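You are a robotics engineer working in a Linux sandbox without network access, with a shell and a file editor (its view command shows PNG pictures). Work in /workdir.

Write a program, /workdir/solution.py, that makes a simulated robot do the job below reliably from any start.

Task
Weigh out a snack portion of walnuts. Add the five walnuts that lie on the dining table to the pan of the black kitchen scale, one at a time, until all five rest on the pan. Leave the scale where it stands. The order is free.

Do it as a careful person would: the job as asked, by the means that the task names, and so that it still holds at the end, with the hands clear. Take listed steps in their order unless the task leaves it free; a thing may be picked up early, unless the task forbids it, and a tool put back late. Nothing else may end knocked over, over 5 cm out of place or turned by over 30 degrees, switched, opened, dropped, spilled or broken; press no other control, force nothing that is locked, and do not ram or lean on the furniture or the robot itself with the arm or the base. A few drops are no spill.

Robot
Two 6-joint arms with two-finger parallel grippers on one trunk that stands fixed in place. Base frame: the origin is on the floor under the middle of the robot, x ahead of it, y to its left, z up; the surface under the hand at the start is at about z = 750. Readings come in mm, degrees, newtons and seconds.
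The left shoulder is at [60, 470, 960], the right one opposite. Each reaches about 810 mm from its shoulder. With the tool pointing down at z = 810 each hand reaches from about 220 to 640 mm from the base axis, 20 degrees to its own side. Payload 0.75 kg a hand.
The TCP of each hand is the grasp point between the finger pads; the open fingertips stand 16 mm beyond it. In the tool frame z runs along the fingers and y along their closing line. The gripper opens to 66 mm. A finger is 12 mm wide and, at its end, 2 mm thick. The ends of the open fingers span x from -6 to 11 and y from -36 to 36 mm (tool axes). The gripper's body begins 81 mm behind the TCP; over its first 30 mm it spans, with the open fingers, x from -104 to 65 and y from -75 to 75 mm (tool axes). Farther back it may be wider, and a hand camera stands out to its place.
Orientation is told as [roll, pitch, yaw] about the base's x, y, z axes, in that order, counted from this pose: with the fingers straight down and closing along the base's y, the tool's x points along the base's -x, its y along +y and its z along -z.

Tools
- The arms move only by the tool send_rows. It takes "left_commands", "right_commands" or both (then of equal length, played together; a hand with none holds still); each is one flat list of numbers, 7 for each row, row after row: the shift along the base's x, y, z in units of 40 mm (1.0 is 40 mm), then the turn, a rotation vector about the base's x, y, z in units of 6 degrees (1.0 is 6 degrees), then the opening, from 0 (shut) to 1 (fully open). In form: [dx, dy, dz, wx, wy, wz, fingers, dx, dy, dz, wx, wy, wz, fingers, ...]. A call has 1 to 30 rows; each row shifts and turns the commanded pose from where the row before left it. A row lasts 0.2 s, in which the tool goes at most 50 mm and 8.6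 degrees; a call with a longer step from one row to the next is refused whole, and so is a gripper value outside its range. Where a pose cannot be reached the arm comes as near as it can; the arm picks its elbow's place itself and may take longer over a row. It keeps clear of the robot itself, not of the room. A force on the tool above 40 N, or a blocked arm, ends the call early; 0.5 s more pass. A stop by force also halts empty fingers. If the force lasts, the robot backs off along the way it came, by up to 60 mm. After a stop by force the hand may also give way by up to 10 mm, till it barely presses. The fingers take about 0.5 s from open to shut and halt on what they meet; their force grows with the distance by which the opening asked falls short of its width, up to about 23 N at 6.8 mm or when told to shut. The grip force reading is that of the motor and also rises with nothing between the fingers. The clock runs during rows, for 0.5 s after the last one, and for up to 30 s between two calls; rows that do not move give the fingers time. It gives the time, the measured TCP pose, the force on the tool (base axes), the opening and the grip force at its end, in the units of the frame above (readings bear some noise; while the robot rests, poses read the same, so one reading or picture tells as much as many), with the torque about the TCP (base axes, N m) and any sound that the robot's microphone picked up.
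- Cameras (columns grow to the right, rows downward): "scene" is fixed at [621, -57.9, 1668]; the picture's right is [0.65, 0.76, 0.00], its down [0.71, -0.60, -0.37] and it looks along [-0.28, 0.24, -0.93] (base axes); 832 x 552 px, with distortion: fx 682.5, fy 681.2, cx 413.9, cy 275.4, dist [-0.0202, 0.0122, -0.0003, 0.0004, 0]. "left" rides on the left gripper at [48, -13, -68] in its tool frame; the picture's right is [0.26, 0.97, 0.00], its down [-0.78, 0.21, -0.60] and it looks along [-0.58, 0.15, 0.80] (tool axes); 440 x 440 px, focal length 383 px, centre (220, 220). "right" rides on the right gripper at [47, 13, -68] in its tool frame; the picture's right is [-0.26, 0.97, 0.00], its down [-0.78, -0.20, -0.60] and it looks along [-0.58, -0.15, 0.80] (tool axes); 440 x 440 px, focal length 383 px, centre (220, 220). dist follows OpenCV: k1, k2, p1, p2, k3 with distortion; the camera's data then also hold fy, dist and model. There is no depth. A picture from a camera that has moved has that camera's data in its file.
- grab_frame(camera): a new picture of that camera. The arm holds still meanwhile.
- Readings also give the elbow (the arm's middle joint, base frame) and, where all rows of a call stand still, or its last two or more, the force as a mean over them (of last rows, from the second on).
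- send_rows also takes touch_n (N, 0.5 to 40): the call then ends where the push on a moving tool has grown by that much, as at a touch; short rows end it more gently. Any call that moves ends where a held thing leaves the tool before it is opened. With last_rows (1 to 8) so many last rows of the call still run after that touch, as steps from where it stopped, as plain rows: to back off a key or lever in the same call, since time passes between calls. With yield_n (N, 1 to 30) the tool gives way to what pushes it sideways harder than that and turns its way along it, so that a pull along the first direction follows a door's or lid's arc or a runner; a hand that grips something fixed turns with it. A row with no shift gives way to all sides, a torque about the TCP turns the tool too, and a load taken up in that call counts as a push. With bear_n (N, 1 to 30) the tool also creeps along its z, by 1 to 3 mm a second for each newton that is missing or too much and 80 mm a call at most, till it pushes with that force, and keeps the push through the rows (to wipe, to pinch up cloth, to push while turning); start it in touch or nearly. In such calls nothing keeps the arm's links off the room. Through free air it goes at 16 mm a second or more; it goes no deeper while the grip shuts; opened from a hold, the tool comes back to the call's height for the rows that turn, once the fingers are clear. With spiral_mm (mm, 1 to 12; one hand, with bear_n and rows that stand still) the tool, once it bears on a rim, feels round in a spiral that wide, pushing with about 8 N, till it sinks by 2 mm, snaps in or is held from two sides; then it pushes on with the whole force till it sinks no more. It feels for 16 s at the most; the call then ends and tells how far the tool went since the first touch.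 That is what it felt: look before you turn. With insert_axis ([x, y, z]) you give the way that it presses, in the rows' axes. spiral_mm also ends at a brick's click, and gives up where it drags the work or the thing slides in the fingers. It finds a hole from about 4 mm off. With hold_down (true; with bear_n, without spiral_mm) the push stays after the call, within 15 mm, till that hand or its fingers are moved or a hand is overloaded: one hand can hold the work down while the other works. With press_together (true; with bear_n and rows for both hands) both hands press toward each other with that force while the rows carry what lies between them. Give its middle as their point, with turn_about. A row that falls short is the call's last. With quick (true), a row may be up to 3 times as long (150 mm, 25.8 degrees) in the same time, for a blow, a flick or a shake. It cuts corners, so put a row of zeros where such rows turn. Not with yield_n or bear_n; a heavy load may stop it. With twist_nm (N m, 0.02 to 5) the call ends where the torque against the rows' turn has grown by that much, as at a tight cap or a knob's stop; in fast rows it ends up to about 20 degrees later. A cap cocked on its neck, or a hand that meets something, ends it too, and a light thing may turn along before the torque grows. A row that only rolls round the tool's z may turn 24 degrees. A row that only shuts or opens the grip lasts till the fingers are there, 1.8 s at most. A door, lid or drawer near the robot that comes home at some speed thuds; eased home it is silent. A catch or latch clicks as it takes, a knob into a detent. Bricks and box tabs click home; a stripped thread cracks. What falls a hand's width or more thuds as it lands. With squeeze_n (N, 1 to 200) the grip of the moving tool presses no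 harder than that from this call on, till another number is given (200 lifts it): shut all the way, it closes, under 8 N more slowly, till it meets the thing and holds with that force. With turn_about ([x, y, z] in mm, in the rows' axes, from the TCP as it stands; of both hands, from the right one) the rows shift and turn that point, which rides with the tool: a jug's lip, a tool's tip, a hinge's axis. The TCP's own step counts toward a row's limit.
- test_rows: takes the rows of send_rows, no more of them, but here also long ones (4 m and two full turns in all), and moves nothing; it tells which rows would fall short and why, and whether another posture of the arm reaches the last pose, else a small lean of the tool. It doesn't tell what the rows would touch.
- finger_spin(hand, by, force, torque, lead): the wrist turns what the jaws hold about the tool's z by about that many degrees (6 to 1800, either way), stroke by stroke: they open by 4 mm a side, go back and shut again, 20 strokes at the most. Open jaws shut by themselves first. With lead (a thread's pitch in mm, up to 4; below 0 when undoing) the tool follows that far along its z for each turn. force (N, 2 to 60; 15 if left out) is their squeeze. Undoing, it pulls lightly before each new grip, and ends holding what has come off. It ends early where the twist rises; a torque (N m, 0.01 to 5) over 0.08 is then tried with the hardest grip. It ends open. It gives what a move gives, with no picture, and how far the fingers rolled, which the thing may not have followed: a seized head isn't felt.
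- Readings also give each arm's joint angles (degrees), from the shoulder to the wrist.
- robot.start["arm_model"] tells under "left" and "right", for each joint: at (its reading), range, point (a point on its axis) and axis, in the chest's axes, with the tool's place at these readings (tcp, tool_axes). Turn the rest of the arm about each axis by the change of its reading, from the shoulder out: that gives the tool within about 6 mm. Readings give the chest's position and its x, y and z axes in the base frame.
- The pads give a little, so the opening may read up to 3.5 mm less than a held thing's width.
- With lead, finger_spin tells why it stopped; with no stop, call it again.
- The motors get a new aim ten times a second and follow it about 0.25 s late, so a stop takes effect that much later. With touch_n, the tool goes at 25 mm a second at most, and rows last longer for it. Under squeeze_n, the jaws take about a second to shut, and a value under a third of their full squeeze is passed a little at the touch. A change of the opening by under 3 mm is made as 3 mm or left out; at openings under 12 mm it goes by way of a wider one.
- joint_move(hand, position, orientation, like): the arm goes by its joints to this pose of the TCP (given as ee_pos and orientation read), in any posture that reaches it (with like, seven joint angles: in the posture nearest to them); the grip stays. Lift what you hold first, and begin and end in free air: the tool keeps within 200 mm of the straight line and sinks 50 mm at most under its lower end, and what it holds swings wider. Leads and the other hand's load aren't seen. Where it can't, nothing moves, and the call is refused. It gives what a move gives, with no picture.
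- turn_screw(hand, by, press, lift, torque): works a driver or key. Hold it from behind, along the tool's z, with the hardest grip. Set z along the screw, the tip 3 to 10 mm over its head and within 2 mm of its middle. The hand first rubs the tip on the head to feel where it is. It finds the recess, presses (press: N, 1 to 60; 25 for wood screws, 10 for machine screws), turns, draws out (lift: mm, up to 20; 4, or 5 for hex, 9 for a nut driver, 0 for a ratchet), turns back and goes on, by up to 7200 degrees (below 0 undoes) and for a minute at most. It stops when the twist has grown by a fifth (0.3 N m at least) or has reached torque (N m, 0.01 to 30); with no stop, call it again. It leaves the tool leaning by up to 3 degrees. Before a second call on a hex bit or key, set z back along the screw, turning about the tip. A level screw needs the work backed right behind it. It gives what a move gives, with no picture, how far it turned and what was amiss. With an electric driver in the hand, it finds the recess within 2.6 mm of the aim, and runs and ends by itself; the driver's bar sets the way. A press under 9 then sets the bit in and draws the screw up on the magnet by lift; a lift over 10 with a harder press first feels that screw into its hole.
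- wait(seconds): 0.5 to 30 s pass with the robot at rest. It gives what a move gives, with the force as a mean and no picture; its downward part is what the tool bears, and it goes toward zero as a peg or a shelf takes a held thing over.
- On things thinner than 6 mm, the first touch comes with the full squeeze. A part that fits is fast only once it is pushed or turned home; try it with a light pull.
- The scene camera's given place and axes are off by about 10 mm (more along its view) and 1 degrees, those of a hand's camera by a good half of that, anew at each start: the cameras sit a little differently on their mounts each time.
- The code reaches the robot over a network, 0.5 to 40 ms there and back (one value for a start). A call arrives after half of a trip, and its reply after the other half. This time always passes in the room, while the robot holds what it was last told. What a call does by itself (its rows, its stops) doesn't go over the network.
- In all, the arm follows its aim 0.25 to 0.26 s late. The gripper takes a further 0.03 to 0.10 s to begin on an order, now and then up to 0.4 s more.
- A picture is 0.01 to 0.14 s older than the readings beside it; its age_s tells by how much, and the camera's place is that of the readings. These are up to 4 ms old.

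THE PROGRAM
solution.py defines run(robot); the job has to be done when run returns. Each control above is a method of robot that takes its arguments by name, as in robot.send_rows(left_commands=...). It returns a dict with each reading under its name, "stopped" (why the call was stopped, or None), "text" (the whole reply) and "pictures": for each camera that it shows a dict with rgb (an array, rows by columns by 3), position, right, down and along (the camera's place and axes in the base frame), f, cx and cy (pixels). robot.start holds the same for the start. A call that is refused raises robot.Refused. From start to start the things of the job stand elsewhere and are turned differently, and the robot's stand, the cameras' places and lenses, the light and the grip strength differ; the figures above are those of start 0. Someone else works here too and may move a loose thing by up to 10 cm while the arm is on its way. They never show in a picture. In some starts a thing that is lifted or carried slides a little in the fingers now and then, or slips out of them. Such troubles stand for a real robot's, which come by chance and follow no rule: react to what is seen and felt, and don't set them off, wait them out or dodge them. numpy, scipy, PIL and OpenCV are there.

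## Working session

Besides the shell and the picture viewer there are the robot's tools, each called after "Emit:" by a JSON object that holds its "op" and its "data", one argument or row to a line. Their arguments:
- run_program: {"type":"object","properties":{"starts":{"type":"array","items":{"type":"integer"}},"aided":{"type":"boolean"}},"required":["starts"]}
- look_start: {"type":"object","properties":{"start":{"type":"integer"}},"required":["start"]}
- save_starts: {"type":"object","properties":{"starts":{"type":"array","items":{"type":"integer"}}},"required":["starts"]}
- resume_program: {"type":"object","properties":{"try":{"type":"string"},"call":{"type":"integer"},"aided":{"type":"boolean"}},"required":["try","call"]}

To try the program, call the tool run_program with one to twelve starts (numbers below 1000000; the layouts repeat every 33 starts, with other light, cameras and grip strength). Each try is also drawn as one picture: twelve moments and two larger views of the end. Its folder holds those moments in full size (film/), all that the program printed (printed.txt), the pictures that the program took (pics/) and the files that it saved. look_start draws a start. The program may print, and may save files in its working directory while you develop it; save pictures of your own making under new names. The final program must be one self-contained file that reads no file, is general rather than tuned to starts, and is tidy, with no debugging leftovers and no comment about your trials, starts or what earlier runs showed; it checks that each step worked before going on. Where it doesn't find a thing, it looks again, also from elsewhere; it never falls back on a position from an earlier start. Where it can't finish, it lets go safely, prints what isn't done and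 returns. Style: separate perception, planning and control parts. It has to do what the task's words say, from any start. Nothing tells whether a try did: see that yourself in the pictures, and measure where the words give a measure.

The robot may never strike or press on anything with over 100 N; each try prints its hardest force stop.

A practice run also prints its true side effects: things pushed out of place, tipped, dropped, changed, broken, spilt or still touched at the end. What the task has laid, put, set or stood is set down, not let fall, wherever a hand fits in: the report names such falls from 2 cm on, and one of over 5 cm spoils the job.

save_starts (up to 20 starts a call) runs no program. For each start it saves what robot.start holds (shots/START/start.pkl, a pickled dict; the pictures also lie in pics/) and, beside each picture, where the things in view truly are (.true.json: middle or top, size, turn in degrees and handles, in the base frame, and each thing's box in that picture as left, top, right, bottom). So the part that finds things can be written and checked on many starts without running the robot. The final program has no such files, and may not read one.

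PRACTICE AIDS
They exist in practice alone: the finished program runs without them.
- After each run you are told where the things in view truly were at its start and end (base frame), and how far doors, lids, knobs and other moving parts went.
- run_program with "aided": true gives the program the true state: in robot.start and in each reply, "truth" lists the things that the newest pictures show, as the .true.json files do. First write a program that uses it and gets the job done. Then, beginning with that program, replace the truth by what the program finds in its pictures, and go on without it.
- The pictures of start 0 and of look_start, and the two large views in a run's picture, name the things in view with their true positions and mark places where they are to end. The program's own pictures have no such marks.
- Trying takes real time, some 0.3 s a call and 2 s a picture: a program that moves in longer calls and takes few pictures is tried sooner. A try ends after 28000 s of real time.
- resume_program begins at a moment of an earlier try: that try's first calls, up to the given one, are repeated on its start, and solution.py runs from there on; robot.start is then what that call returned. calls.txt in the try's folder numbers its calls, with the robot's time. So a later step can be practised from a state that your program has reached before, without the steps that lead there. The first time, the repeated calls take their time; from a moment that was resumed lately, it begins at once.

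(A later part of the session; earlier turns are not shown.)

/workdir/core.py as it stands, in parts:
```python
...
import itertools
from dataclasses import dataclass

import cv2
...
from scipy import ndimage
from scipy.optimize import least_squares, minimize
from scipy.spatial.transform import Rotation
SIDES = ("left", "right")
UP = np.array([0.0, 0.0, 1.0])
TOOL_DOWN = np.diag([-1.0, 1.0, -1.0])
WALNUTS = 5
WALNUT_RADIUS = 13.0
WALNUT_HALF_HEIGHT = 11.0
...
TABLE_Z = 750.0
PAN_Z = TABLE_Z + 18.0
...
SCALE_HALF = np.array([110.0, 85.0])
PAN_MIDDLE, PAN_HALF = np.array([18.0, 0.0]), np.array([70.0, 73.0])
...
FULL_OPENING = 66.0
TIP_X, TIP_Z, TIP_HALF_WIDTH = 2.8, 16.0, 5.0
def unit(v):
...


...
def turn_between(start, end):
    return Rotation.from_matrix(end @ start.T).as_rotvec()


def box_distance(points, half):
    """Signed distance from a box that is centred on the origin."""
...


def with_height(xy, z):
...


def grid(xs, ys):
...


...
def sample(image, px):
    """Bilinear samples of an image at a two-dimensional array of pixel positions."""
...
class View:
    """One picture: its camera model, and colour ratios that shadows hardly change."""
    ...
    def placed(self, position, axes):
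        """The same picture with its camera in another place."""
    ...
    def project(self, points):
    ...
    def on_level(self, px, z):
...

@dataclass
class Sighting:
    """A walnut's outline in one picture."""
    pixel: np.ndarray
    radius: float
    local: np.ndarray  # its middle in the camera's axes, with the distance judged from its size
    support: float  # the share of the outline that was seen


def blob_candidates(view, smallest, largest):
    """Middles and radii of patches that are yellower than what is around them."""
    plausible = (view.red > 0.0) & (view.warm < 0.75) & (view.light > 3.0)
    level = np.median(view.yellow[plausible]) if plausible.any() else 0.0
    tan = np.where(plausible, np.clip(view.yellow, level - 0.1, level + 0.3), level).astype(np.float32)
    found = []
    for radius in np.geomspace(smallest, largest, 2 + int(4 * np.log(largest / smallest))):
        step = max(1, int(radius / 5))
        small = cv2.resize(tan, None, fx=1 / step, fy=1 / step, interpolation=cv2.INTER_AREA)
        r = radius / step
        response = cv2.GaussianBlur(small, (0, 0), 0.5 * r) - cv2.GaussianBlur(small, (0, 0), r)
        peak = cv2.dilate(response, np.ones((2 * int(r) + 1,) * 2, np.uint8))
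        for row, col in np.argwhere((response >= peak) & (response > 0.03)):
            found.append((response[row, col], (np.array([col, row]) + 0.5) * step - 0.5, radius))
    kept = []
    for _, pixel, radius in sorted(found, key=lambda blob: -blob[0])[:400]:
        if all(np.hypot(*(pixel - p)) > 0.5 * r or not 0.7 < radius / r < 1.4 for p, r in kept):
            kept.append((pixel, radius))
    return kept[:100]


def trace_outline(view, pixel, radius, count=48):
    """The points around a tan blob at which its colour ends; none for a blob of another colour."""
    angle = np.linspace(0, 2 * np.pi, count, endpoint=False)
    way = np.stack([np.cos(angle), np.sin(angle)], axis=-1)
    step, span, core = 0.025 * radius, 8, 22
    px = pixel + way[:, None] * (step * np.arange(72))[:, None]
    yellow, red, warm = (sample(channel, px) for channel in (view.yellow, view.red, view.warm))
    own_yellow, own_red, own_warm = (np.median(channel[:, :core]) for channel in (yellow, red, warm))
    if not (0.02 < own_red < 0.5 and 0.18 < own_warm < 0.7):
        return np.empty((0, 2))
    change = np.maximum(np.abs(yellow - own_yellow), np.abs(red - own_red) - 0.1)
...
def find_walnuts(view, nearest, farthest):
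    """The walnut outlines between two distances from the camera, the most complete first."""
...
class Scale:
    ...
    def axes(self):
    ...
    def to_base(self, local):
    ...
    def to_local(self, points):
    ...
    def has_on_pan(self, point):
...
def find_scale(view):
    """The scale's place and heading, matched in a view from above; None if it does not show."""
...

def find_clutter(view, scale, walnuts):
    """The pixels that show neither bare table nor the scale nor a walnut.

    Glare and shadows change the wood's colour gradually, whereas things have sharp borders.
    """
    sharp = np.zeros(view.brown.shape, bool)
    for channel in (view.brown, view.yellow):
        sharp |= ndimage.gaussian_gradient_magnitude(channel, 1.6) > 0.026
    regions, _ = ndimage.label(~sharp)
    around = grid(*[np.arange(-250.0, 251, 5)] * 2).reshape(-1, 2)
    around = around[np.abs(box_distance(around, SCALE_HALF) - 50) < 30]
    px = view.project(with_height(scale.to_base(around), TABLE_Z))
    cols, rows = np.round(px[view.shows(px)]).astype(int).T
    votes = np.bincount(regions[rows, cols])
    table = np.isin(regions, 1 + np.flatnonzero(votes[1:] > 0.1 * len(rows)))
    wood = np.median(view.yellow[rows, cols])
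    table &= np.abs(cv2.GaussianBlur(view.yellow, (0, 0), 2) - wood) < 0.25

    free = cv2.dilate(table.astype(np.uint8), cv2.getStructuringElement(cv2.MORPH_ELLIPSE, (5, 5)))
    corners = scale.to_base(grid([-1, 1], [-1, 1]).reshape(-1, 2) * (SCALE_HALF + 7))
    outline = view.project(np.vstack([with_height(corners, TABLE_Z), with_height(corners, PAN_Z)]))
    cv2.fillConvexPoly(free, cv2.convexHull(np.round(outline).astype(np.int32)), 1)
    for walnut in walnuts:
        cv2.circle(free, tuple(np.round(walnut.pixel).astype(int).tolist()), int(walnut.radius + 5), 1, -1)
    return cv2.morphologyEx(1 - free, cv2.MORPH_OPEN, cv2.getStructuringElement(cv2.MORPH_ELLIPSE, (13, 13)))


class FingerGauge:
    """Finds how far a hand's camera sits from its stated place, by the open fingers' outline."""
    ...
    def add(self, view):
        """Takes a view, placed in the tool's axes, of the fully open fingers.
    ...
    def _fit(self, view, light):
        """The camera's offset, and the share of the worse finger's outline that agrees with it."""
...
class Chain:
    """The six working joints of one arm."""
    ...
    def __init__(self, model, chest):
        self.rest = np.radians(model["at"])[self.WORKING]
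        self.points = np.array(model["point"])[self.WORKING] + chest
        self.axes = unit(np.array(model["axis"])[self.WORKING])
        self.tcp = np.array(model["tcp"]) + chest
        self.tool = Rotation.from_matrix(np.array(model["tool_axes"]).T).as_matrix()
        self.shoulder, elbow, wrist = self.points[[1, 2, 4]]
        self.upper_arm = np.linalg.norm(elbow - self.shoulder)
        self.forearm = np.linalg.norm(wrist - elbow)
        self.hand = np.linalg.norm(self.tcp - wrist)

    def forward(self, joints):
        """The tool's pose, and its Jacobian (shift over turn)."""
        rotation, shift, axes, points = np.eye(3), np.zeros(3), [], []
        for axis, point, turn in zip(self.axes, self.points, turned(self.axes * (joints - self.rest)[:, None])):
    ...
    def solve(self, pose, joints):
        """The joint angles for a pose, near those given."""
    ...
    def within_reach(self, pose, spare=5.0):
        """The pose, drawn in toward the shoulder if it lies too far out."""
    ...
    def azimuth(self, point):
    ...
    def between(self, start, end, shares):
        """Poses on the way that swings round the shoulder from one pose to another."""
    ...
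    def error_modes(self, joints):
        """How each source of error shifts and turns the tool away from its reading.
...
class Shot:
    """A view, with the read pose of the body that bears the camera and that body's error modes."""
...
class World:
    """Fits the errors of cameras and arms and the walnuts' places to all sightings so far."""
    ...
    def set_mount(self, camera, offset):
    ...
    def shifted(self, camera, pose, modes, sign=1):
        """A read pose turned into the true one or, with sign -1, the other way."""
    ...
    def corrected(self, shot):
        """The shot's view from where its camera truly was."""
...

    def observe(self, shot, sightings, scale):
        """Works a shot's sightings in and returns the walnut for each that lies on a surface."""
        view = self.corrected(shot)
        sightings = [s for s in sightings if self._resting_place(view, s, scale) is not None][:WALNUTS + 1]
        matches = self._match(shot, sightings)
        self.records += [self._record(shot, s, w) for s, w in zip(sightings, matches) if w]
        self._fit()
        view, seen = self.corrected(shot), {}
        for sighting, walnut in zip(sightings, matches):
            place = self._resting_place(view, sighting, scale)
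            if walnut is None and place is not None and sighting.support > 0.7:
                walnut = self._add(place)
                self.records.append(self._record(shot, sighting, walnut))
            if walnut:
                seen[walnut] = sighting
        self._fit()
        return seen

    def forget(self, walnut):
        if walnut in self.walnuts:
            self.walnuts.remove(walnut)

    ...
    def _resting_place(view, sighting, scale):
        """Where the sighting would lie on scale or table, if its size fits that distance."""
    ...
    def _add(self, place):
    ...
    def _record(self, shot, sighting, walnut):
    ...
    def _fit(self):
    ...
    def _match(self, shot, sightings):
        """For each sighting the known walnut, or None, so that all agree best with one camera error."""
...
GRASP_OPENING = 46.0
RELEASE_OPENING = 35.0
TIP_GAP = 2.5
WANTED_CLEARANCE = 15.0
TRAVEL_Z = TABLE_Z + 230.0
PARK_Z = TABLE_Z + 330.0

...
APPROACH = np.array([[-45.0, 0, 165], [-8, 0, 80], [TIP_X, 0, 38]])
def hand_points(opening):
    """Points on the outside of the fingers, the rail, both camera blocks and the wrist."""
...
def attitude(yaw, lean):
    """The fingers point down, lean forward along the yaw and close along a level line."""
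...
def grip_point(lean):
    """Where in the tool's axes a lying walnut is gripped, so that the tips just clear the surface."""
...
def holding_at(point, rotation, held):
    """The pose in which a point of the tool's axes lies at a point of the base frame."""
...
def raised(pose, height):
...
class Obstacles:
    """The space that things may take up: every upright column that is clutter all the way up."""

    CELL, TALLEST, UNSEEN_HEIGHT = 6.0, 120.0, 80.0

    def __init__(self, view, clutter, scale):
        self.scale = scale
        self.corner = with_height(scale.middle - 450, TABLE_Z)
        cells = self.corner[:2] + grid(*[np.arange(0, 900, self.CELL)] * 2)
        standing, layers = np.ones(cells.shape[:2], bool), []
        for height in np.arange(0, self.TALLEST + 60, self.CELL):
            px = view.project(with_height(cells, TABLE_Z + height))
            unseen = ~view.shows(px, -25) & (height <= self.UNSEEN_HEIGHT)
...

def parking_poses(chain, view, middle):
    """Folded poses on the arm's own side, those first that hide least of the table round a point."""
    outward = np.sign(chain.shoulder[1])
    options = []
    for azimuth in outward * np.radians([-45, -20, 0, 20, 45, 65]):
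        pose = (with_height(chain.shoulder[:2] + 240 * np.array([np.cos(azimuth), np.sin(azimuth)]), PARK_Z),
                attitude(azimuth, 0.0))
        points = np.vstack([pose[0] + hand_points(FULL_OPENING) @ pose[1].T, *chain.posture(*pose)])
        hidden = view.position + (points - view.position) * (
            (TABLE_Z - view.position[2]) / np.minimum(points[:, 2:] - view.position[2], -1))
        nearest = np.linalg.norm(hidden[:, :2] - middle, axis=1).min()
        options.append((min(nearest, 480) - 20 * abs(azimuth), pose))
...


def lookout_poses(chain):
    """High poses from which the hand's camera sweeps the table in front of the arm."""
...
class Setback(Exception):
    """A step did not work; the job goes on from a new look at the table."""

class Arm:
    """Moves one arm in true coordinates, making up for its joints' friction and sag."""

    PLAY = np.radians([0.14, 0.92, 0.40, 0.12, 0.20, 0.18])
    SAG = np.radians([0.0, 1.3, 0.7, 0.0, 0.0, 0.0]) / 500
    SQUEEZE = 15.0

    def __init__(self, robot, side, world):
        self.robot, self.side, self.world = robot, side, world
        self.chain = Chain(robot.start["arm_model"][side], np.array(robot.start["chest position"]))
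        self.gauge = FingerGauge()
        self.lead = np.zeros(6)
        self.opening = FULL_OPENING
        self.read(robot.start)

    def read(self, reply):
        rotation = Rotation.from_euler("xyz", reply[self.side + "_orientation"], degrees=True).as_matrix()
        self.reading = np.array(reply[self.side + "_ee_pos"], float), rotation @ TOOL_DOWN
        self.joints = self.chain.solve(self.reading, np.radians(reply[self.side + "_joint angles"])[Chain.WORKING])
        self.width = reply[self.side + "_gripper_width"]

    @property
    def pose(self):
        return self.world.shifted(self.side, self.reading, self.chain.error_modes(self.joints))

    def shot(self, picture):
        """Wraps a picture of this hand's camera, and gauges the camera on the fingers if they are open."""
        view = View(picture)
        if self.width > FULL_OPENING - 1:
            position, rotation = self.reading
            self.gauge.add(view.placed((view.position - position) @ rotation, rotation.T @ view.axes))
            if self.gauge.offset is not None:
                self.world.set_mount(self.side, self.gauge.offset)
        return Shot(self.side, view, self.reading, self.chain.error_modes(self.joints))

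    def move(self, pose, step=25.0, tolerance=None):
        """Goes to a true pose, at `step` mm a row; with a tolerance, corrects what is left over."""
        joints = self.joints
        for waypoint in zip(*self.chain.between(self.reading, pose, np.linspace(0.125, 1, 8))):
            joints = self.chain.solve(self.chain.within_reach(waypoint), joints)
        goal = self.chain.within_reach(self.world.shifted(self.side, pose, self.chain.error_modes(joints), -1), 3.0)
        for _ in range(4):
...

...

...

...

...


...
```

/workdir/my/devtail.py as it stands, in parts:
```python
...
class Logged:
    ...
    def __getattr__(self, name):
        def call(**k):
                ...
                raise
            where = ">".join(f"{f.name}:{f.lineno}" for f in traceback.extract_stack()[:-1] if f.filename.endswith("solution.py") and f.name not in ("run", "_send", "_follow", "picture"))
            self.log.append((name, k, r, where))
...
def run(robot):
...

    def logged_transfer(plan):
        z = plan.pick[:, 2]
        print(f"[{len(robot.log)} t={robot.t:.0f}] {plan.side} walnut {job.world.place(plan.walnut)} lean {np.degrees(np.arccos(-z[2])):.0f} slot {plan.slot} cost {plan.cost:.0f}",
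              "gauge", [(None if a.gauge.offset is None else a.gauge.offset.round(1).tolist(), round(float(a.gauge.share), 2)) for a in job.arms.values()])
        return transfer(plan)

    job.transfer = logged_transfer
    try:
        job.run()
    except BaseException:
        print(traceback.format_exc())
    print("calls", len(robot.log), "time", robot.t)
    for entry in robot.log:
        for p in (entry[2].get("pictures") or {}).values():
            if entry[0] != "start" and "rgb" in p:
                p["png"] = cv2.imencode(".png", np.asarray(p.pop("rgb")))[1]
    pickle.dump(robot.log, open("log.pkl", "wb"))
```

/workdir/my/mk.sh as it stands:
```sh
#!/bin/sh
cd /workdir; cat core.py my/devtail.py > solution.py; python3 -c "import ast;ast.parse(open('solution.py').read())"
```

```bash
cd /workdir; cp core.py my/core_v1.py; python3 - <<'E'
s=open('core.py').read()
s=s.replace("from scipy.optimize import least_squares, minimize","from scipy.optimize import least_squares, lsq_linear, minimize")
s=s.replace('''def find_clutter(view, scale, walnuts):''','''def scale_has_left(before, after, scale):
    """Whether wood now shows where the scale stood. The grey arm in front of it makes no difference."""
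    local = grid(np.arange(-136.0, 137, 4), np.arange(-112.0, 113, 4))
    rim = box_distance(local, SCALE_HALF)
    px = before.project(with_height(scale.to_base(local), PAN_Z))
    old, new = sample(before.brown, px), sample(after.brown, px)
    halfway = (np.median(old[rim < -6]) + np.median(old[rim > 10])) / 2
    return np.mean(((new > halfway) & (old < halfway))[rim < -6]) > 0.05


def find_clutter(view, scale, walnuts):''')
s=s.replace('''        self.hand = np.linalg.norm(self.tcp - wrist)
''','''        self.hand = np.linalg.norm(self.tcp - wrist)
        upper = elbow - self.shoulder
        slant = np.arctan2(upper @ np.cross(self.axes[1], UP), upper[2])
        self.farthest_slant = slant + np.radians(model["range"][1][1]) - self.rest[1]  # of the upper arm
''')
a=s.index('    def observe(self, shot, sightings, scale):')
b=s.index('    def forget(self, walnut):')
s=s[:a]+'''    def observe(self, shot, sightings, scale):
        """Works in those sightings of a shot that lie on a surface, and returns them by walnut."""
        view = self.corrected(shot)
        sightings = [s for s in sightings if self._resting_place(view, s, scale) is not None][:WALNUTS + 1]
        matches = self._match(shot, sightings)
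        self.records += [self._record(shot, s, w) for s, w in zip(sightings, matches) if w]
        self._fit()
        view, seen = self.corrected(shot), {}
        for sighting, walnut in zip(sightings, matches):
            place = self._resting_place(view, sighting, scale)
            if walnut is None and place is not None and sighting.support > 0.7:
                walnut = self._add(place)
                self.records.append(self._record(shot, sighting, walnut))
            if walnut:
                seen[walnut] = sighting
        self._fit()
        return seen

'''+s[b:]
s=s.replace('''TIP_GAP = 2.5
WANTED_CLEARANCE = 15.0
''','''TIP_GAP = 2.0
WANTED_CLEARANCE, LEAST_CLEARANCE = 15.0, -8.0
''')
s=s.replace('''    CELL, TALLEST, UNSEEN_HEIGHT = 6.0, 120.0, 80.0
''','''    CELL, TALLEST, UNSEEN_HEIGHT = 6.0, 120.0, 80.0
''')
a=s.index('@dataclass\nclass Plan:')
b=s.index('def parking_poses(')
s=s[:a]+'''@dataclass
class Plan:
    side: str
    walnut: Walnut
    place: np.ndarray
    pick: np.ndarray  # the tool's rotation at the walnut
    grip: np.ndarray
    spot: np.ndarray  # where the walnut goes, in the scale's axes
    drop: np.ndarray  # the tool's rotation there
    cost: float
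    urgency: float


class Planner:
    YAWS, LEANS = np.radians(grid(np.arange(-105.0, 106, 15), np.arange(-20.0, 56, 5)).reshape(-1, 2).T)
    PAN_SPOTS = PAN_MIDDLE + grid(*[[-38.0, 0.0, 38.0]] * 2).reshape(-1, 2)
    PAN_SPOT_COSTS = np.array([0, 8, 0, 8, 0, 8, 0, 8, 0])
    HANDOVER_COST = 200.0

    def __init__(self, chains, world, obstacles, failures):
        self.chains, self.world, self.obstacles, self.failures = chains, world, obstacles, failures

    def others(self, walnut):
        return [self.world.place(w) for w in self.world.walnuts if w is not walnut]

    def resting_point(self, spot):
        """Where a walnut's middle is when it lies on a spot."""
        surface = PAN_Z if box_distance(spot, SCALE_HALF) < 0 else TABLE_Z
        return with_height(self.obstacles.scale.to_base(spot), surface + WALNUT_HALF_HEIGHT)

    def room(self, point, walnut):
        """The gap round the walnut if it lay at a point."""
        return self.obstacles.clearance((point, np.eye(3)), np.zeros((1, 3)), self.others(walnut),
                                        point[2] - WALNUT_HALF_HEIGHT) - WALNUT_RADIUS

    @staticmethod
    def posture_cost(chain, pose):
        """Grows as the arm gets stretched, low or folded or its wrist straight; infinite out of reach."""
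        wrist, elbow = chain.posture(*pose)
        spare = chain.upper_arm + chain.forearm - np.linalg.norm(wrist - chain.shoulder, axis=-1)
        slant = np.arccos(unit(elbow - chain.shoulder)[..., 2])
        travel = np.degrees(chain.farthest_slant - slant)
        room = np.minimum(*(np.linalg.norm((p - chain.shoulder)[..., :2], axis=-1) for p in (wrist, pose[0])))
        bend = np.degrees(np.arccos(np.clip(np.sum(unit(wrist - elbow) * pose[1][..., 2], axis=-1), -1, 1)))
        shortfalls = [(50 - spare) / 10, (10 - travel) / 2, (210 - room) / 8, (30 - bend) / 3]
        cost = np.sum(np.maximum(shortfalls, 0) ** 2, axis=0)
        return np.where((spare > 12) & (travel > 2) & (room > 140) & (bend > 12) & (bend < 118), cost, np.inf)

    @staticmethod
    def crowding_cost(clearance):
        return np.where(clearance > LEAST_CLEARANCE, 0.3 * np.maximum(WANTED_CLEARANCE - clearance, 0) ** 2, np.inf)

    def attitudes(self, side, point):
        """The tool's possible rotations at a point, and how awkward each is."""
        rotations = attitude(self.chains[side].azimuth(point) + self.YAWS, self.LEANS)
        return rotations, (self.LEANS / np.radians(12)) ** 2 + (self.YAWS / np.radians(40)) ** 2

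    def pick_options(self, side, walnut, place):
        """For every attitude: the rotation, the cost of the posture and that of crowding."""
        rotations, cost = self.attitudes(side, place)
        for failure in self.failures:
            if failure.side == side and np.linalg.norm(failure.place - place) < SAME_PLACE:
                cost = cost + 10 + 20 * (np.linalg.norm(turn_between(failure.pick, rotations), axis=-1) < 0.3)
        stops = [(held, FULL_OPENING) for held in APPROACH[:-1]]
        stops += [(held, GRASP_OPENING) for held in (APPROACH[-1], [TIP_X, 0, 22], grip_point(self.LEANS))]
        posture, clearance = [], []
        for held, opening in stops:
            pose = holding_at(place, rotations, np.asarray(held))
            posture.append(self.posture_cost(self.chains[side], pose))
            clearance.append(self.obstacles.clearance(pose, hand_points(opening), self.others(walnut),
                                                      place[2] - WALNUT_HALF_HEIGHT))
        return rotations, cost + np.max(posture, axis=0), self.crowding_cost(np.min(clearance, axis=0))

    def drop_options(self, side, walnut, spot):
        """For every attitude at a spot: the rotation and its cost."""
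        point = self.resting_point(spot)
        rotations, cost = self.attitudes(side, point)
        pose = holding_at(point, rotations, grip_point(self.LEANS))
        room = self.room(point, walnut)
        clearance = self.obstacles.clearance(pose, hand_points(RELEASE_OPENING), self.others(walnut),
                                             point[2] - WALNUT_HALF_HEIGHT)
        cost = cost + self.posture_cost(self.chains[side], pose) + self.crowding_cost(np.minimum(room, clearance))
        return rotations, cost + (0 if room > 4 else np.inf)

    def handover_spots(self, side, walnut):
        """Spots on the table between walnut and scale, and what it costs the other arm to go on from there."""
        start = self.obstacles.scale.to_local(self.world.place(walnut))
        corners = grid([-1, 0, 1], [-1, 0, 1]).reshape(-1, 2) * SCALE_HALF
        spots = (start + np.multiply.outer([0.3, 0.5, 0.7, 0.85], corners - start)).reshape(-1, 2)
        spots = spots[box_distance(spots, SCALE_HALF) > WALNUT_RADIUS + 5]
        other = SIDES[1 - SIDES.index(side)]
        onward = [self.pick_options(other, walnut, self.resting_point(spot))[1:] for spot in spots]
        return spots, self.HANDOVER_COST + np.array([np.min(posture + crowding) for posture, crowding in onward])

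    def plan(self, side, walnut):
        """The cheapest way for one arm to move a walnut to the pan or else to the other arm; None if it can't."""
        place = self.world.place(walnut)
        picks = self.pick_options(side, walnut, place)
        if not np.isfinite(picks[1] + picks[2]).any():
            return None
        return (self._best(side, walnut, picks, self.PAN_SPOTS, self.PAN_SPOT_COSTS)
                or self._best(side, walnut, picks, *self.handover_spots(side, walnut)))

    def _best(self, side, walnut, picks, spots, spot_costs):
        """Pairs a pick with a drop, so that the walnut is tilted and turned little between them."""
        rotations, posture, crowding = picks
        change = (np.subtract.outer(self.LEANS, self.LEANS) / np.radians(10)) ** 2
        change += (np.subtract.outer(self.YAWS, self.YAWS) / np.radians(90)) ** 2
        plans = []
        for spot, spot_cost in zip(spots, spot_costs):
            drops, drop_costs = self.drop_options(side, walnut, spot)
            total = (posture + crowding)[:, None] + drop_costs + change + spot_cost
            pick, drop = np.unravel_index(total.argmin(), total.shape)
            if np.isfinite(total[pick, drop]):
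                plans.append(Plan(side, walnut, self.world.place(walnut), rotations[pick],
                                  grip_point(self.LEANS[pick]), spot, drops[drop], total[pick, drop],
                                  drop_costs[drop] - crowding[pick]))
        return min(plans, key=lambda plan: plan.cost, default=None)

    def next_plan(self, walnuts):
        """The best arm for each walnut; first goes one that is easy to take and has few good spots."""
        plans = []
        for walnut in walnuts:
            options = [plan for plan in (self.plan(side, walnut) for side in SIDES) if plan]
            plans += sorted(options, key=lambda plan: plan.cost)[:1]
        return max(plans, key=lambda plan: plan.urgency, default=None)

    def carry_poses(self, side, start, end, walnut):
        """The poses over start and end of the lowest clear way between them."""
        chain = self.chains[side]
        points = np.vstack([hand_points(2 * WALNUT_RADIUS), [TIP_X, 0, TIP_Z + 4]])
        level = max(start[0][2], end[0][2])
        options = []
        for height in (18.0, 27.0, 36.0, 60.0, 100.0, 150.0):
            poses = [chain.within_reach(raised(p, level + height - p[0][2])) for p in (start, end)]
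            way = chain.between(*poses, np.linspace(0, 1, 40))
            clearance = self.obstacles.clearance(way, points, self.others(walnut), TABLE_Z).min()
            options.append((self.crowding_cost(clearance) + 0.5 * height, -clearance, poses))
        return min(options, key=lambda option: option[:2])[2]


'''+s[b:]
s=s.replace('''TRAVEL_Z = TABLE_Z + 230.0
''','''SAME_PLACE = 20.0
TRAVEL_Z = TABLE_Z + 230.0
''')
a=s.index('class Arm:')
s=s[:a]+'''class Arm:
    """Moves one arm in true coordinates, making up for its joints' friction and sag."""

    PLAY = np.radians([0.18, 0.08, 0.40, 0.12, 0.22, 0.15])
    LOADED_PLAY = np.radians([0.0, 1.05, 0.10, 0.0, 0.0, 0.0]) / 500  # per mm of the tool's lever
    SAG = np.radians([0.0, 1.25, 0.65, 0.0, 0.0, 0.0]) / 500
    FINE_JOINTS = [1, 3, 4]  # shoulder, forearm roll and wrist

    def __init__(self, robot, side, world):
        self.robot, self.side, self.world = robot, side, world
        self.chain = Chain(robot.start["arm_model"][side], np.array(robot.start["chest position"]))
        self.gauge = FingerGauge()
        self.lead = np.zeros(6)  # where each joint's command lies in its play, from -1 to 1
        self.opening = FULL_OPENING
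        self.read(robot.start)

    def read(self, reply):
        rotation = Rotation.from_euler("xyz", reply[self.side + "_orientation"], degrees=True).as_matrix()
        self.reading = np.array(reply[self.side + "_ee_pos"], float), rotation @ TOOL_DOWN
        self.joints = self.chain.solve(self.reading, np.radians(reply[self.side + "_joint angles"])[Chain.WORKING])
        self.width = reply[self.side + "_gripper_width"]

    @property
    def pose(self):
        return self.world.shifted(self.side, self.reading, self.chain.error_modes(self.joints))

    @property
    def holds_walnut(self):
        return self.opening == 0 and 2 * WALNUT_HALF_HEIGHT - 5 < self.width < 2 * WALNUT_RADIUS + 3

    def in_tool(self, point):
        position, rotation = self.pose
        return (point - position) @ rotation

    def shot(self, picture):
        """Wraps a picture of this hand's camera, and gauges the camera on the fingers if they are open."""
        view = View(picture)
        if self.width > FULL_OPENING - 1:
            position, rotation = self.reading
            self.gauge.add(view.placed((view.position - position) @ rotation, rotation.T @ view.axes))
            if self.gauge.offset is not None:
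                self.world.set_mount(self.side, self.gauge.offset)
        return Shot(self.side, view, self.reading, self.chain.error_modes(self.joints))

    def move(self, pose, step=25.0, tolerance=25.0):
        """Goes to a true pose at up to `step` mm a row, and again while it is farther off than the tolerance."""
        joints = self._path(pose, np.linspace(0.125, 1, 8))[-1]
        goal = self.chain.within_reach(self.world.shifted(self.side, pose, self.chain.error_modes(joints), -1), 3.0)
        for _ in range(3):
            distance = np.linalg.norm(goal[0] - self.reading[0])
            angle = np.degrees(np.linalg.norm(turn_between(self.reading[1], goal[1])))
            shares = np.linspace(0, 1, int(1.5 * max(distance / step, angle / 5.0, 2)) + 1)[1:]
            self._follow(self._path(goal, shares ** 2 * (3 - 2 * shares)))
            miss = np.linalg.norm(goal[0] - self.reading[0])
            if miss < tolerance:
                break
        if miss > tolerance + 4.0:
            raise Setback(f"the {self.side} hand stayed {miss:.0f} mm off its aim")

    def ease_onto(self, point, target):
        """Brings a point of the tool's axes the last few mm down to a target; returns the miss in those axes.

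        Only shoulder and wrist work, and the shoulder never turns back, so that friction causes no jumps.
        """
        for _ in range(3):
            miss = self.in_tool(target) - point
            if np.hypot(*miss[:2]) < 1.5 and miss[2] < 1.0:
                break
            (_, rotation), jacobian = self.chain.forward(self.joints)
            effect = rotation.T @ (jacobian[:3] + np.cross(jacobian[3:].T, rotation @ point).T)
            turns = np.zeros(6)
            turns[self.FINE_JOINTS] = lsq_linear(effect[:, self.FINE_JOINTS], miss, ([0, -0.06, -0.06], 0.06)).x
            self._follow(self.joints + np.outer([0.3, 0.7, 1.0], turns))
        return self.in_tool(target) - point

    def set_opening(self, opening, rows):
        """Opens or shuts the fingers evenly over some rows."""
        openings = np.linspace(self.width, opening, rows + 1)[1:]
        self.opening = opening
        self._send([[0.0] * 6 + [value] for value in [*openings, opening]])

    def _path(self, goal, shares):
        path = [self.joints]
        for waypoint in zip(*self.chain.between(self.reading, goal, shares)):
            path.append(self.chain.solve(self.chain.within_reach(waypoint, 1.0), path[-1]))
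        return path[1:]

    def _give(self, joints):
        """Each joint's play and sag in a posture."""
        lever = self.chain.forward(joints)[1][2]
        return self.PLAY + self.LOADED_PLAY * np.abs(lever), self.SAG * lever

    def _command(self, joints):
        play, sag = self._give(joints)
        return self.chain.forward(joints + self.lead * play + sag)[0]

    def _follow(self, path):
        """One move along joint angles, in which the command leads each joint by the play of its friction."""
        start, rows = self.joints, []
        command = self._command(start)
        for before, joints in zip([start, *path], path):
            play = self._give(joints)[0]
            self.lead = np.clip(self.lead + 10 * (joints - before) / play, -1, 1)
            last, command = command, self._command(joints)
            shift, turn = command[0] - last[0], np.degrees(turn_between(last[1], command[1]))
            parts = int(max(np.linalg.norm(shift) / 48, np.linalg.norm(turn) / 8)) + 1
            rows += [[*(shift / 40 / parts), *(turn / 6 / parts), self.opening]] * parts
        self._send(rows + [[0.0] * 6 + [self.opening]] * 2)
        stuck = np.abs(self.joints - start) < np.radians(0.15)
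        self.lead = np.clip(self.lead + stuck * (path[-1] - self.joints) / play, -1, 1)

    def _send(self, rows):
        rows = np.array(rows)
        rows[:, 6] = np.clip(rows[:, 6] / FULL_OPENING, 0, 1)
        for first in range(0, len(rows), 30):
            try:
                reply = self.robot.send_rows(**{self.side + "_commands": rows[first:first + 30].ravel().tolist()})
            except self.robot.Refused as refusal:
                raise Setback(f"a move of the {self.side} arm was refused ({refusal})") from refusal
            self.read(reply)
            if reply.get("stopped"):
                raise Setback(f"the {self.side} arm was stopped ({reply['stopped']})")


# ---------------------------------------------------------------- task

class Job:
    ROUNDS = 24
    TRIES_AT_ONE_PLACE = 4

    def __init__(self, robot):
        self.robot = robot
        self.world = World()
        self.arms = {side: Arm(robot, side, self.world) for side in SIDES}
        self.scene = None
        self.clutter = None
        self.scale_mark = None  # the shot that showed the scale, and two of its points there
        self.failures = []

    # Looking

    def shoot(self, camera, picture=None):
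        picture = picture or self.robot.grab_frame(camera=camera)["pictures"][camera]
        if camera in self.arms:
            return self.arms[camera].shot(picture)
        view = View(picture)
        return Shot(camera, view, (view.position, np.eye(3)), np.eye(6, 13))

    @property
    def scale(self):
        """The scale where it was last seen, under the present estimate of the camera that saw it."""
        shot, pixels = self.scale_mark
        middle, ahead = self.world.corrected(shot).on_level(pixels, PAN_Z)[:, :2]
        return Scale(middle, np.arctan2(*(ahead - middle)[::-1]))

    def mark_scale(self, shot):
        view = self.world.corrected(shot)
        scale = find_scale(view)
        if scale:
            self.scale_mark = shot, view.project(with_height(scale.to_base(np.array([[0.0, 0], [100, 0]])), PAN_Z))
        return scale is not None

    def observe(self, shot, ignoring=None):
        """The walnuts that a shot shows, with their sightings; one at the point `ignoring` is left out."""
        view = self.world.corrected(shot)
        height = view.position[2] - TABLE_Z
        sightings = find_walnuts(view, *((80, 560) if shot.camera in self.arms else (height - 50, 1.3 * height)))
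        if ignoring is not None:
            sightings = [s for s in sightings if np.linalg.norm(s.pixel - view.project(ignoring)) > s.radius]
        return self.world.observe(shot, sightings, self.scale)

    def first_look(self):
        """Begins to gauge the cameras against each other, with the pictures of the start."""
        pictures = self.robot.start["pictures"]
        shots = [self.shoot(camera, pictures.get(camera)) for camera in World.CAMERAS]
        self.scene = shots[0]
        if self.mark_scale(self.scene):
            for shot in shots:
                self.observe(shot)

    def table_shots(self):
        """Shots of the scene camera past the parked arms, then of each hand's camera from several places."""
        for choice in (0, 2):
            self.park(choice)
            yield self.shoot("scene")
        for arm in self.arms.values():
            self.park()
            for pose in lookout_poses(arm.chain):
                self.travel(arm, pose)
                yield self.shoot(arm.side)

    def survey(self):
        """Finds the scale, the walnuts and what is in the way anew, from as many places as it takes."""
        found_scale, waiting, seen, clutter = False, [], set(), 1
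        for shot in self.table_shots():
            waiting.append(shot)
            found_scale = found_scale or self.mark_scale(shot)
            while found_scale and waiting:
                shot = waiting.pop(0)
                sightings = self.observe(shot)
                seen |= set(sightings)
                if shot.camera == "scene":
                    clutter = clutter & find_clutter(self.world.corrected(shot), self.scale, sightings.values())
                    self.scene, self.clutter = shot, clutter
            if sum(not self.given_up(walnut) for walnut in seen) >= WALNUTS:
                break
        self.park()
        self.world.walnuts = [walnut for walnut in self.world.walnuts if walnut in seen]
        if not found_scale:
            raise Setback("the scale was not found")

    def follow(self, arm, walnut, reach):
        """Looks for a walnut from the hand; returns it and its place if it is within `reach` of where it was."""
        known, expected = set(self.world.walnuts), self.world.place(walnut)
        shot = self.shoot(arm.side)
        seen = self.observe(shot)
        if walnut not in seen:
            self.world.forget(walnut)
            near = {w: np.linalg.norm(self.world.place(w) - expected) for w in seen if w not in known}
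            if min(near.values(), default=np.inf) > reach:
                raise Setback("the walnut is no longer where it was seen")
            walnut = min(near, key=near.get)
        return walnut, self.world.corrected(shot).on_level(seen[walnut].pixel, walnut.z)

    def gauge_camera(self, arm):
        """Shows the open fingers against other backgrounds until their outline is clear."""
        for pose in lookout_poses(arm.chain):
            if arm.gauge.offset is None:
                self.travel(arm, pose)
                self.shoot(arm.side)

    def check_scale(self):
        if scale_has_left(self.world.corrected(self.scene), self.shoot("scene").view, self.scale):
            raise Setback("the scale is no longer where it was seen")

    # Keeping count

    def planner(self):
        obstacles = Obstacles(self.world.corrected(self.scene), self.clutter, self.scale)
        return Planner({side: arm.chain for side, arm in self.arms.items()}, self.world, obstacles, self.failures)

    def on_pan(self, walnut):
        return walnut.z > PAN_Z and self.scale.has_on_pan(self.world.place(walnut))

    def given_up(self, walnut):
        tries = sum(np.linalg.norm(plan.place - self.world.place(walnut)) < SAME_PLACE for plan in self.failures)
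        return tries >= self.TRIES_AT_ONE_PLACE

    # Moving

    def travel(self, arm, pose):
        """Takes the empty hand to a pose by a way above everything on the table."""
        if np.linalg.norm(pose[0] - arm.pose[0]) < 25 and np.linalg.norm(turn_between(pose[1], arm.pose[1])) < 0.15:
            return
        if arm.pose[0][2] < TRAVEL_Z - 20:
            arm.move(raised(arm.pose, TRAVEL_Z - arm.pose[0][2]), 35.0)
        arm.opening = FULL_OPENING
        if pose[0][2] < TRAVEL_Z - 20:
            arm.move(raised(pose, TRAVEL_Z - pose[0][2]), 35.0)
        arm.move(pose, 35.0)

    def park(self, choice=0):
        view = self.world.corrected(self.scene)
        middle = self.scale.middle if self.scale_mark else view.on_level(view.centre, TABLE_Z)[:2]
        for arm in sorted(self.arms.values(), key=lambda arm: arm.pose[0][2]):
            self.travel(arm, parking_poses(arm.chain, view, middle)[choice])

    def approach(self, arm, plan):
        """Brings the open fingers round the walnut, looking at each stop, and returns the final plan."""
        self.travel(arm, holding_at(plan.place, plan.pick, APPROACH[0]))
        walnut, place = self.follow(arm, plan.walnut, 20.0)
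        first, plan = plan, self.planner().plan(arm.side, walnut)
        if plan is None:
            raise Setback(f"the {arm.side} arm cannot get at the walnut")
        if np.linalg.norm(turn_between(first.pick, plan.pick)) > np.radians(20):
            self.travel(arm, holding_at(place, plan.pick, APPROACH[0]))
            walnut, place = self.follow(arm, walnut, 10.0)
        arm.move(holding_at(place, plan.pick, APPROACH[1]), 20.0, 8.0)
        walnut, place = self.follow(arm, walnut, 10.0)
        if arm.gauge.offset is None:
            self.gauge_camera(arm)
            raise Setback(f"the {arm.side} camera did not show the fingertips clearly")
        arm.opening = GRASP_OPENING
        for held in (APPROACH[2], plan.grip + [0, 0, 7]):
            arm.move(holding_at(place, plan.pick, held), 10.0, 6.0)
            walnut, place = self.follow(arm, walnut, 8.0)
        miss = arm.ease_onto(plan.grip, place)
        if abs(miss[0]) > 4.0 or miss[2] > 4.0:
            raise Setback("the fingers did not get round the walnut")
        return replace(plan, walnut=walnut, place=place)

    @staticmethod
    def check_hold(arm):
        if not arm.holds_walnut:
            raise Setback(f"no walnut is between the fingers, which are {arm.width:.0f} mm apart")

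    def set_down(self, arm, held, point, rotation):
        """Lowers the held walnut onto the surface under a point, lets go and lifts the hand off."""
        arm.move(holding_at(point + 6 * UP, rotation, held), 8.0, 6.0)
        self.check_hold(arm)
        arm.ease_onto(held, point - UP)
        arm.set_opening(RELEASE_OPENING, 4)
        arm.move(raised(arm.pose, 30.0), 8.0)

    def carry(self, arm, plan, held, way):
        """Takes the held walnut along a way to its spot, making sure that the spot is still there and free."""
        for pose in way:
            arm.move(pose, 15.0, 6.0)
            self.check_hold(arm)
            self.check_scale()
        position, rotation = arm.pose
        self.observe(self.shoot(arm.side), ignoring=position + rotation @ held)
        planner = self.planner()
        point = planner.resting_point(plan.spot)
        if planner.room(point, plan.walnut) < 0:
            raise Setback("the spot for the walnut is no longer free")
        self.set_down(arm, held, point, plan.drop)

    def put_back(self, arm, plan, held, over_start):
        """Returns a walnut that is still held to where it lay; failing that, sets it down where the hand is."""
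        if arm.holds_walnut:
            with suppress(Setback):
                arm.move(raised(arm.pose, max(over_start[0][2] - arm.pose[0][2], 0)), 10.0)
                arm.move(over_start, 15.0)
                self.set_down(arm, held, plan.place, plan.pick)
        if arm.holds_walnut:
            position, rotation = arm.pose
            below = self.planner().resting_point(self.scale.to_local(position + rotation @ held))
            with suppress(Setback):
                self.set_down(arm, held, below, rotation)
        if arm.holds_walnut:
            arm.set_opening(RELEASE_OPENING, 4)

    def transfer(self, plan):
        """Picks one walnut up, carries it low over the table and sets it down."""
        arm = self.arms[plan.side]
        plan = self.approach(arm, plan)
        planner = self.planner()
        held = arm.in_tool(plan.place) * [1, 0, 1]
        end = holding_at(planner.resting_point(plan.spot), plan.drop, held)
        way = planner.carry_poses(arm.side, arm.pose, end, plan.walnut)
        self.world.forget(plan.walnut)
        try:
            arm.set_opening(2 * WALNUT_RADIUS + 3, 2)
            arm.set_opening(0.0, 5)
            self.check_hold(arm)
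            self.carry(arm, plan, held, way)
        except Setback:
            self.put_back(arm, plan, held, way[0])
            raise
        arm.opening = FULL_OPENING
        arm.move(holding_at(planner.resting_point(plan.spot), plan.drop, APPROACH[1]), 15.0)
        self.observe(self.shoot(arm.side))

    def next_plan(self):
        """Surveys the table and plans for one of the walnuts that are not on the pan; None if there is no way."""
        self.survey()
        loose = [w for w in self.world.walnuts if not self.on_pan(w) and not self.given_up(w)]
        return self.planner().next_plan(loose)

    def run(self):
        self.first_look()
        for _ in range(self.ROUNDS):
            plan = None
            try:
                plan = self.next_plan()
                if plan is None:
                    break
                self.transfer(plan)
            except Setback as setback:
                print(f"Looking again: {setback}.")
                self.failures += [plan] if plan else []
        else:
            with suppress(Setback):
                self.survey()
        self.report()

    def report(self):
        done = sum(self.on_pan(walnut) for walnut in self.world.walnuts)
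        if done >= WALNUTS:
            print(f"Done: all {WALNUTS} walnuts rest on the pan.")
            return
        left = [np.round(self.world.place(w)[:2]).tolist() for w in self.world.walnuts if not self.on_pan(w)]
        print(f"Not done: {done} of {WALNUTS} walnuts rest on the pan. Could not be moved: {left}. "
              f"Not found: {max(WALNUTS - done - len(left), 0)}.")


def run(robot):
    Job(robot).run()
'''
s=s.replace("from dataclasses import dataclass\n","from contextlib import suppress\nfrom dataclasses import dataclass, replace\n")
s=s.replace("Rotation.from_matrix(end @ start.T).as_rotvec()","Rotation.from_matrix(end @ start.T).as_rotvec()")
open('core.py','w').write(s)

t=open('my/devtail.py').read()
t=t.replace("slot {plan.slot}","spot {plan.spot}").replace('''cost {plan.cost:.0f}",
              "gauge", [(None if a.gauge.offset is None else a.gauge.offset.round(1).tolist(), round(float(a.gauge.share), 2)) for a in job.arms.values()])''','''cost {plan.cost:.0f}", end=" ")''')
t=t.replace('''    job.transfer = logged_transfer
''','''    job.transfer = logged_transfer
    ease = Arm.ease_onto

    def logged_ease(self, point, target):
        n, first = len(robot.log), self.in_tool(target) - point
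        miss = ease(self, point, target)
        print(f"| {first}>{miss} n{len(robot.log) - n}", end="\\n" if self.opening == 0 else " ")
        return miss

    Arm.ease_onto = logged_ease
''')
t=t.replace('''    print("calls", len(robot.log), "time", robot.t)''','''    Arm.ease_onto = ease
    moves = [e[2] for e in robot.log if e[0] == "send_rows"]
    print("maxF", max(np.linalg.norm(r[s + "_ft_force"]) for r in moves for s in SIDES).round(1), "shoulder", max(r[s + "_joint angles"][1] for r in moves for s in SIDES), "gauge", [round(float(a.gauge.share), 2) for a in job.arms.values()])''')
t=t.replace('"picture"))','"shoot"))')
open('my/devtail.py','w').write(t)
E
cat > my/t3.py <<'E'
import sys,time; sys.path.insert(0,'my'); sys.path.insert(0,'.')
from truth import *
from core import *
np.set_printoptions(precision=0,suppress=True,linewidth=200)
class R:
    def __init__(s,i): s.start=start(i)
def yl(ch,p,Rm):
    z=Rm[:,2]; y=Rm[:,1]; yaw=np.arctan2(-y[0],y[1]); lean=np.arctan2(z[0]*np.cos(yaw)+z[1]*np.sin(yaw),-z[2])
    return int(round(np.degrees(yaw-ch.azimuth(p)))),int(round(np.degrees(lean)))
for i in map(int,sys.argv[1:]):
    j=Job(R(i)); j.first_look(); out=[]; t0=time.time()
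    j.clutter=find_clutter(j.world.corrected(j.scene),j.scale,j.observe(j.scene).values())
    for k in range(8):
        loose=[w for w in j.world.walnuts if not j.on_pan(w)]
        if not loose: break
        P=j.planner(); p=P.next_plan(loose)
        if p is None: out.append('NONE'); break
        ch=j.arms[p.side].chain; pl=p.place; sp=P.resting_point(p.spot)
        cl=min(P.obstacles.clearance(holding_at(pl,p.pick,h),hand_points(o),P.others(p.walnut),TABLE_Z) for h,o in [(p.grip,46),(APPROACH[2],46),(APPROACH[1],66)])
        a=holding_at(pl,p.pick,p.grip); way=P.carry_poses(p.side,a,holding_at(sp,p.drop,p.grip),p.walnut)
        out.append(f'{p.side[0]}{"*" if sp[2]<770 else ""} {yl(ch,pl,p.pick)}{yl(ch,sp,p.drop)} c{p.cost:.0f} cl{cl:.0f} h{way[0][0][2]-a[0][2]:.0f}')
        j.world.forget(p.walnut); j.world._add(sp)
    print(i,' | '.join(out).replace(', ',','),'%.1fs'%(time.time()-t0))
E
(python3 my/t3.py $(seq 0 16) > my/o1.txt 2>&1 & python3 my/t3.py $(seq 17 32) > my/o2.txt 2>&1; wait); cat my/o1.txt my/o2.txt
```

```text
0 l (0,30)(0,20) c12 cl19 h36 | l (0,20)(0,10) c4 cl40 h54 | l (15,20)(0,10) c5 cl14 h36 | l (0,0)(-15,0) c0 cl43 h45 | l (0,5)(0,15) c3 cl31 h54 4.3s
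1 r (-15,30)(0,35) c17 cl13 h36 | l (0,25)(0,15) c7 cl35 h54 | l (0,10)(0,10) c2 cl19 h36 | l (0,10)(-15,15) c3 cl31 h36 | l (0,5)(0,25) c9 cl47 h54 4.4s
2 r (-45,15)(0,20) c7 cl22 h36 | l (0,30)(0,20) c10 cl19 h54 | l (0,10)(0,15) c3 cl16 h36 | l (0,10)(0,15) c3 cl45 h36 | l (-15,10)(0,30) c11 cl45 h54 4.8s
3 r (0,5)(0,20) c7 cl18 h36 | r (-60,25)(0,35) c20 cl15 h36 | l (-45,-20)(-15,0) c9 cl16 h37 | l (0,10)(0,15) c3 cl19 h36 | l (-30,10)(0,15) c6 cl13 h45 4.6s
4 r (15,10)(0,20) c6 cl18 h36 | r (-15,20)(0,35) c16 cl19 h36 | l (0,0)(0,0) c0 cl16 h36 | l (0,10)(0,15) c3 cl25 h36 | l (0,10)(0,15) c3 cl19 h45 4.9s
5 l (0,25)(0,15) c7 cl14 h36 | l (0,20)(0,10) c7 cl40 h54 | l (0,0)(0,0) c0 cl33 h36 | l (0,0)(0,0) c0 cl20 h54 | l (0,5)(0,10) c1 cl39 h54 4.8s
6 r (0,10)(0,20) c5 cl18 h36 | r (-45,30)(0,35) c18 cl14 h36 | l (0,20)(0,10) c4 cl21 h36 | l (-15,10)(0,20) c5 cl16 h54 | l (-15,10)(0,20) c6 cl41 h54 4.7s
7 r (-15,15)(0,25) c7 cl29 h36 | l (0,15)(0,10) c3 cl38 h54 | l (0,0)(0,0) c0 cl16 h36 | l (0,0)(0,0) c0 cl48 h36 | l (0,0)(0,15) c4 cl15 h54 4.5s
8 r (0,10)(0,20) c6 cl45 h36 | r (0,20)(0,35) c16 cl16 h36 | l (-30,10)(0,5) c2 cl16 h36 | l (-15,0)(0,15) c6 cl14 h54 | l (90,20)(0,20) c12 cl14 h36 4.3s
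9 r (0,15)(0,35) c15 cl18 h36 | l (0,20)(0,10) c4 cl15 h36 | l (0,5)(0,10) c1 cl33 h54 | l (0,5)(-15,10) c2 cl23 h36 | r (-30,55)(0,45) c112 cl3 h46 4.5s
10 r (15,25)(0,35) c18 cl12 h36 | l (0,25)(0,15) c9 cl36 h54 | l (0,5)(0,10) c1 cl25 h54 | l (0,5)(-15,10) c2 cl47 h36 | l (15,20)(0,25) c8 cl14 h36 4.4s
11 r (-30,10)(0,15) c3 cl19 h36 | l (0,30)(0,20) c10 cl24 h54 | l (-45,5)(0,10) c3 cl16 h36 | l (0,5)(0,10) c1 cl33 h45 | l (0,10)(0,20) c6 cl19 h54 4.8s
12 r (0,10)(0,20) c7 cl30 h36 | r (0,15)(0,35) c17 cl43 h36 | l (0,5)(0,5) c0 cl36 h36 | l (0,10)(0,20) c4 cl16 h54 | l (0,10)(0,20) c5 cl45 h36 4.4s
13 l (0,25)(0,20) c7 cl38 h36 | l (0,10)(0,30) c12 cl45 h54 | l (0,20)(0,30) c11 cl28 h36 | r (15,10)(0,10) c2 cl15 h36 | r (-15,25)(0,25) c15 cl11 h36 4.8s
14 r (-15,20)(0,30) c13 cl31 h36 | l (0,5)(0,5) c1 cl38 h36 | l (0,5)(0,10) c1 cl16 h36 | l (0,5)(-15,10) c2 cl22 h54 | l (-15,15)(0,25) c7 cl18 h54 4.9s
15 r (0,15)(0,25) c7 cl43 h36 | r (-45,40)(-15,40) c48 cl10 h36 | l (15,30)(0,20) c13 cl16 h36 | l (-15,10)(0,20) c5 cl19 h54 | l (0,10)(0,20) c6 cl27 h36 4.2s
16 r (0,15)(0,25) c7 cl43 h36 | r (-15,25)(0,40) c21 cl19 h35 | l (0,10)(0,5) c1 cl24 h36 | l (0,10)(0,20) c6 cl45 h54 | l (15,20)(0,35) c15 cl19 h54 4.6s
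17 l (0,25)(0,15) c8 cl21 h36 | l (105,20)(15,10) c13 cl19 h36 | l (0,20)(0,10) c5 cl40 h36 | l (-30,5)(-15,5) c1 cl14 h54 | l (0,0)(0,15) c4 cl19 h54 4.5s
18 r (0,20)(0,30) c13 cl15 h36 | l (0,25)(0,15) c7 cl38 h54 | l (0,0)(0,5) c1 cl18 h54 | l (0,5)(-15,10) c1 cl40 h36 | l (0,10)(0,20) c5 cl45 h54 4.4s
19 r (0,30)(0,40) c26 cl14 h36 | l (0,25)(0,15) c8 cl38 h45 | l (0,10)(-15,20) c5 cl17 h36 | l (0,15)(-15,25) c7 cl43 h36 | l (75,25)(0,35) c19 cl15 h54 4.4s
20 r (30,10)(0,15) c3 cl16 h36 | r (30,15)(0,25) c10 cl21 h54 | l (-15,10)(0,10) c2 cl15 h36 | l (60,15)(0,25) c10 cl30 h36 | l (15,10)(0,35) c28 cl20 h54 4.3s
21 l (0,5)(0,10) c2 cl47 h36 | l (0,25)(0,25) c11 cl29 h36 | l (0,10)(0,25) c9 cl45 h36 | r (0,10)(0,15) c3 cl45 h36 | r (15,20)(0,30) c11 cl15 h36 4.1s
22 r (15,-20)(0,-10) c13 cl19 h37 | r (45,-5)(0,-5) c2 cl19 h36 | r (15,0)(0,0) c0 cl18 h36 | r (0,0)(0,0) c0 cl40 h36 | r (0,0)(-15,0) c0 cl48 h45 7.1s
23 r (0,15)(0,25) c7 cl43 h36 | l (-15,35)(0,20) c17 cl16 h36 | l (-45,5)(0,5) c2 cl15 h36 | l (0,0)(0,0) c0 cl16 h54 | l (30,15)(0,15) c8 cl12 h36 4.5s
24 r (0,20)(0,25) c13 cl11 h36 | l (-15,10)(0,5) c1 cl17 h54 | l (0,0)(0,0) c0 cl29 h54 | l (-30,5)(-15,5) c1 cl16 h36 | l (0,10)(0,15) c3 cl45 h45 4.5s
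25 r (0,10)(0,20) c6 cl28 h36 | r (-15,20)(0,35) c16 cl18 h36 | l (0,5)(0,5) c0 cl47 h36 | l (0,10)(0,15) c4 cl40 h36 | l (0,10)(-15,20) c5 cl43 h36 4.2s
26 r (0,25)(0,40) c26 cl38 h35 | l (0,10)(0,5) c2 cl29 h36 | l (0,10)(-15,20) c5 cl41 h54 | l (0,5)(-15,20) c8 cl47 h45 | l (-30,25)(0,35) c17 cl12 h36 4.7s
27 r (0,25)(0,40) c25 cl21 h35 | l (0,30)(0,20) c12 cl30 h54 | l (0,15)(-15,20) c5 cl39 h36 | l (0,10)(-15,20) c7 cl38 h54 | l (0,15)(0,35) c14 cl41 h54 4.4s
28 r (0,15)(0,25) c7 cl19 h36 | l (0,10)(0,5) c1 cl18 h54 | l (0,0)(0,0) c0 cl26 h36 | l (15,0)(0,0) c0 cl18 h54 | l (0,10)(0,15) c3 cl34 h54 4.7s
29 l (0,25)(0,15) c7 cl20 h36 | r (-15,10)(0,35) c24 cl12 h36 | l (0,0)(0,0) c0 cl18 h36 | l (-15,5)(0,10) c2 cl17 h36 | l (0,10)(0,15) c3 cl45 h36 4.7s
30 r (0,15)(0,25) c7 cl23 h36 | r (-15,20)(0,40) c21 cl40 h35 | l (0,5)(0,5) c0 cl38 h36 | l (0,10)(0,20) c5 cl45 h45 | l (0,10)(0,20) c5 cl15 h54 4.9s
31 l (0,20)(0,10) c4 cl37 h36 | l (0,5)(0,20) c5 cl47 h36 | l (-15,10)(-15,20) c6 cl45 h54 | l (30,15)(-15,25) c8 cl14 h36 | l (-15,35)(0,35) c47 cl7 h36 4.8s
32 l (-15,-15)(0,20) c25 cl14 h37 | l (45,25)(0,40) c22 cl22 h44 | l (0,35)(0,40) c41 cl10 h54 | r (0,20)(0,35) c20 cl40 h36 | r (-30,40)(15,30) c69 cl13 h45 4.2s
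```

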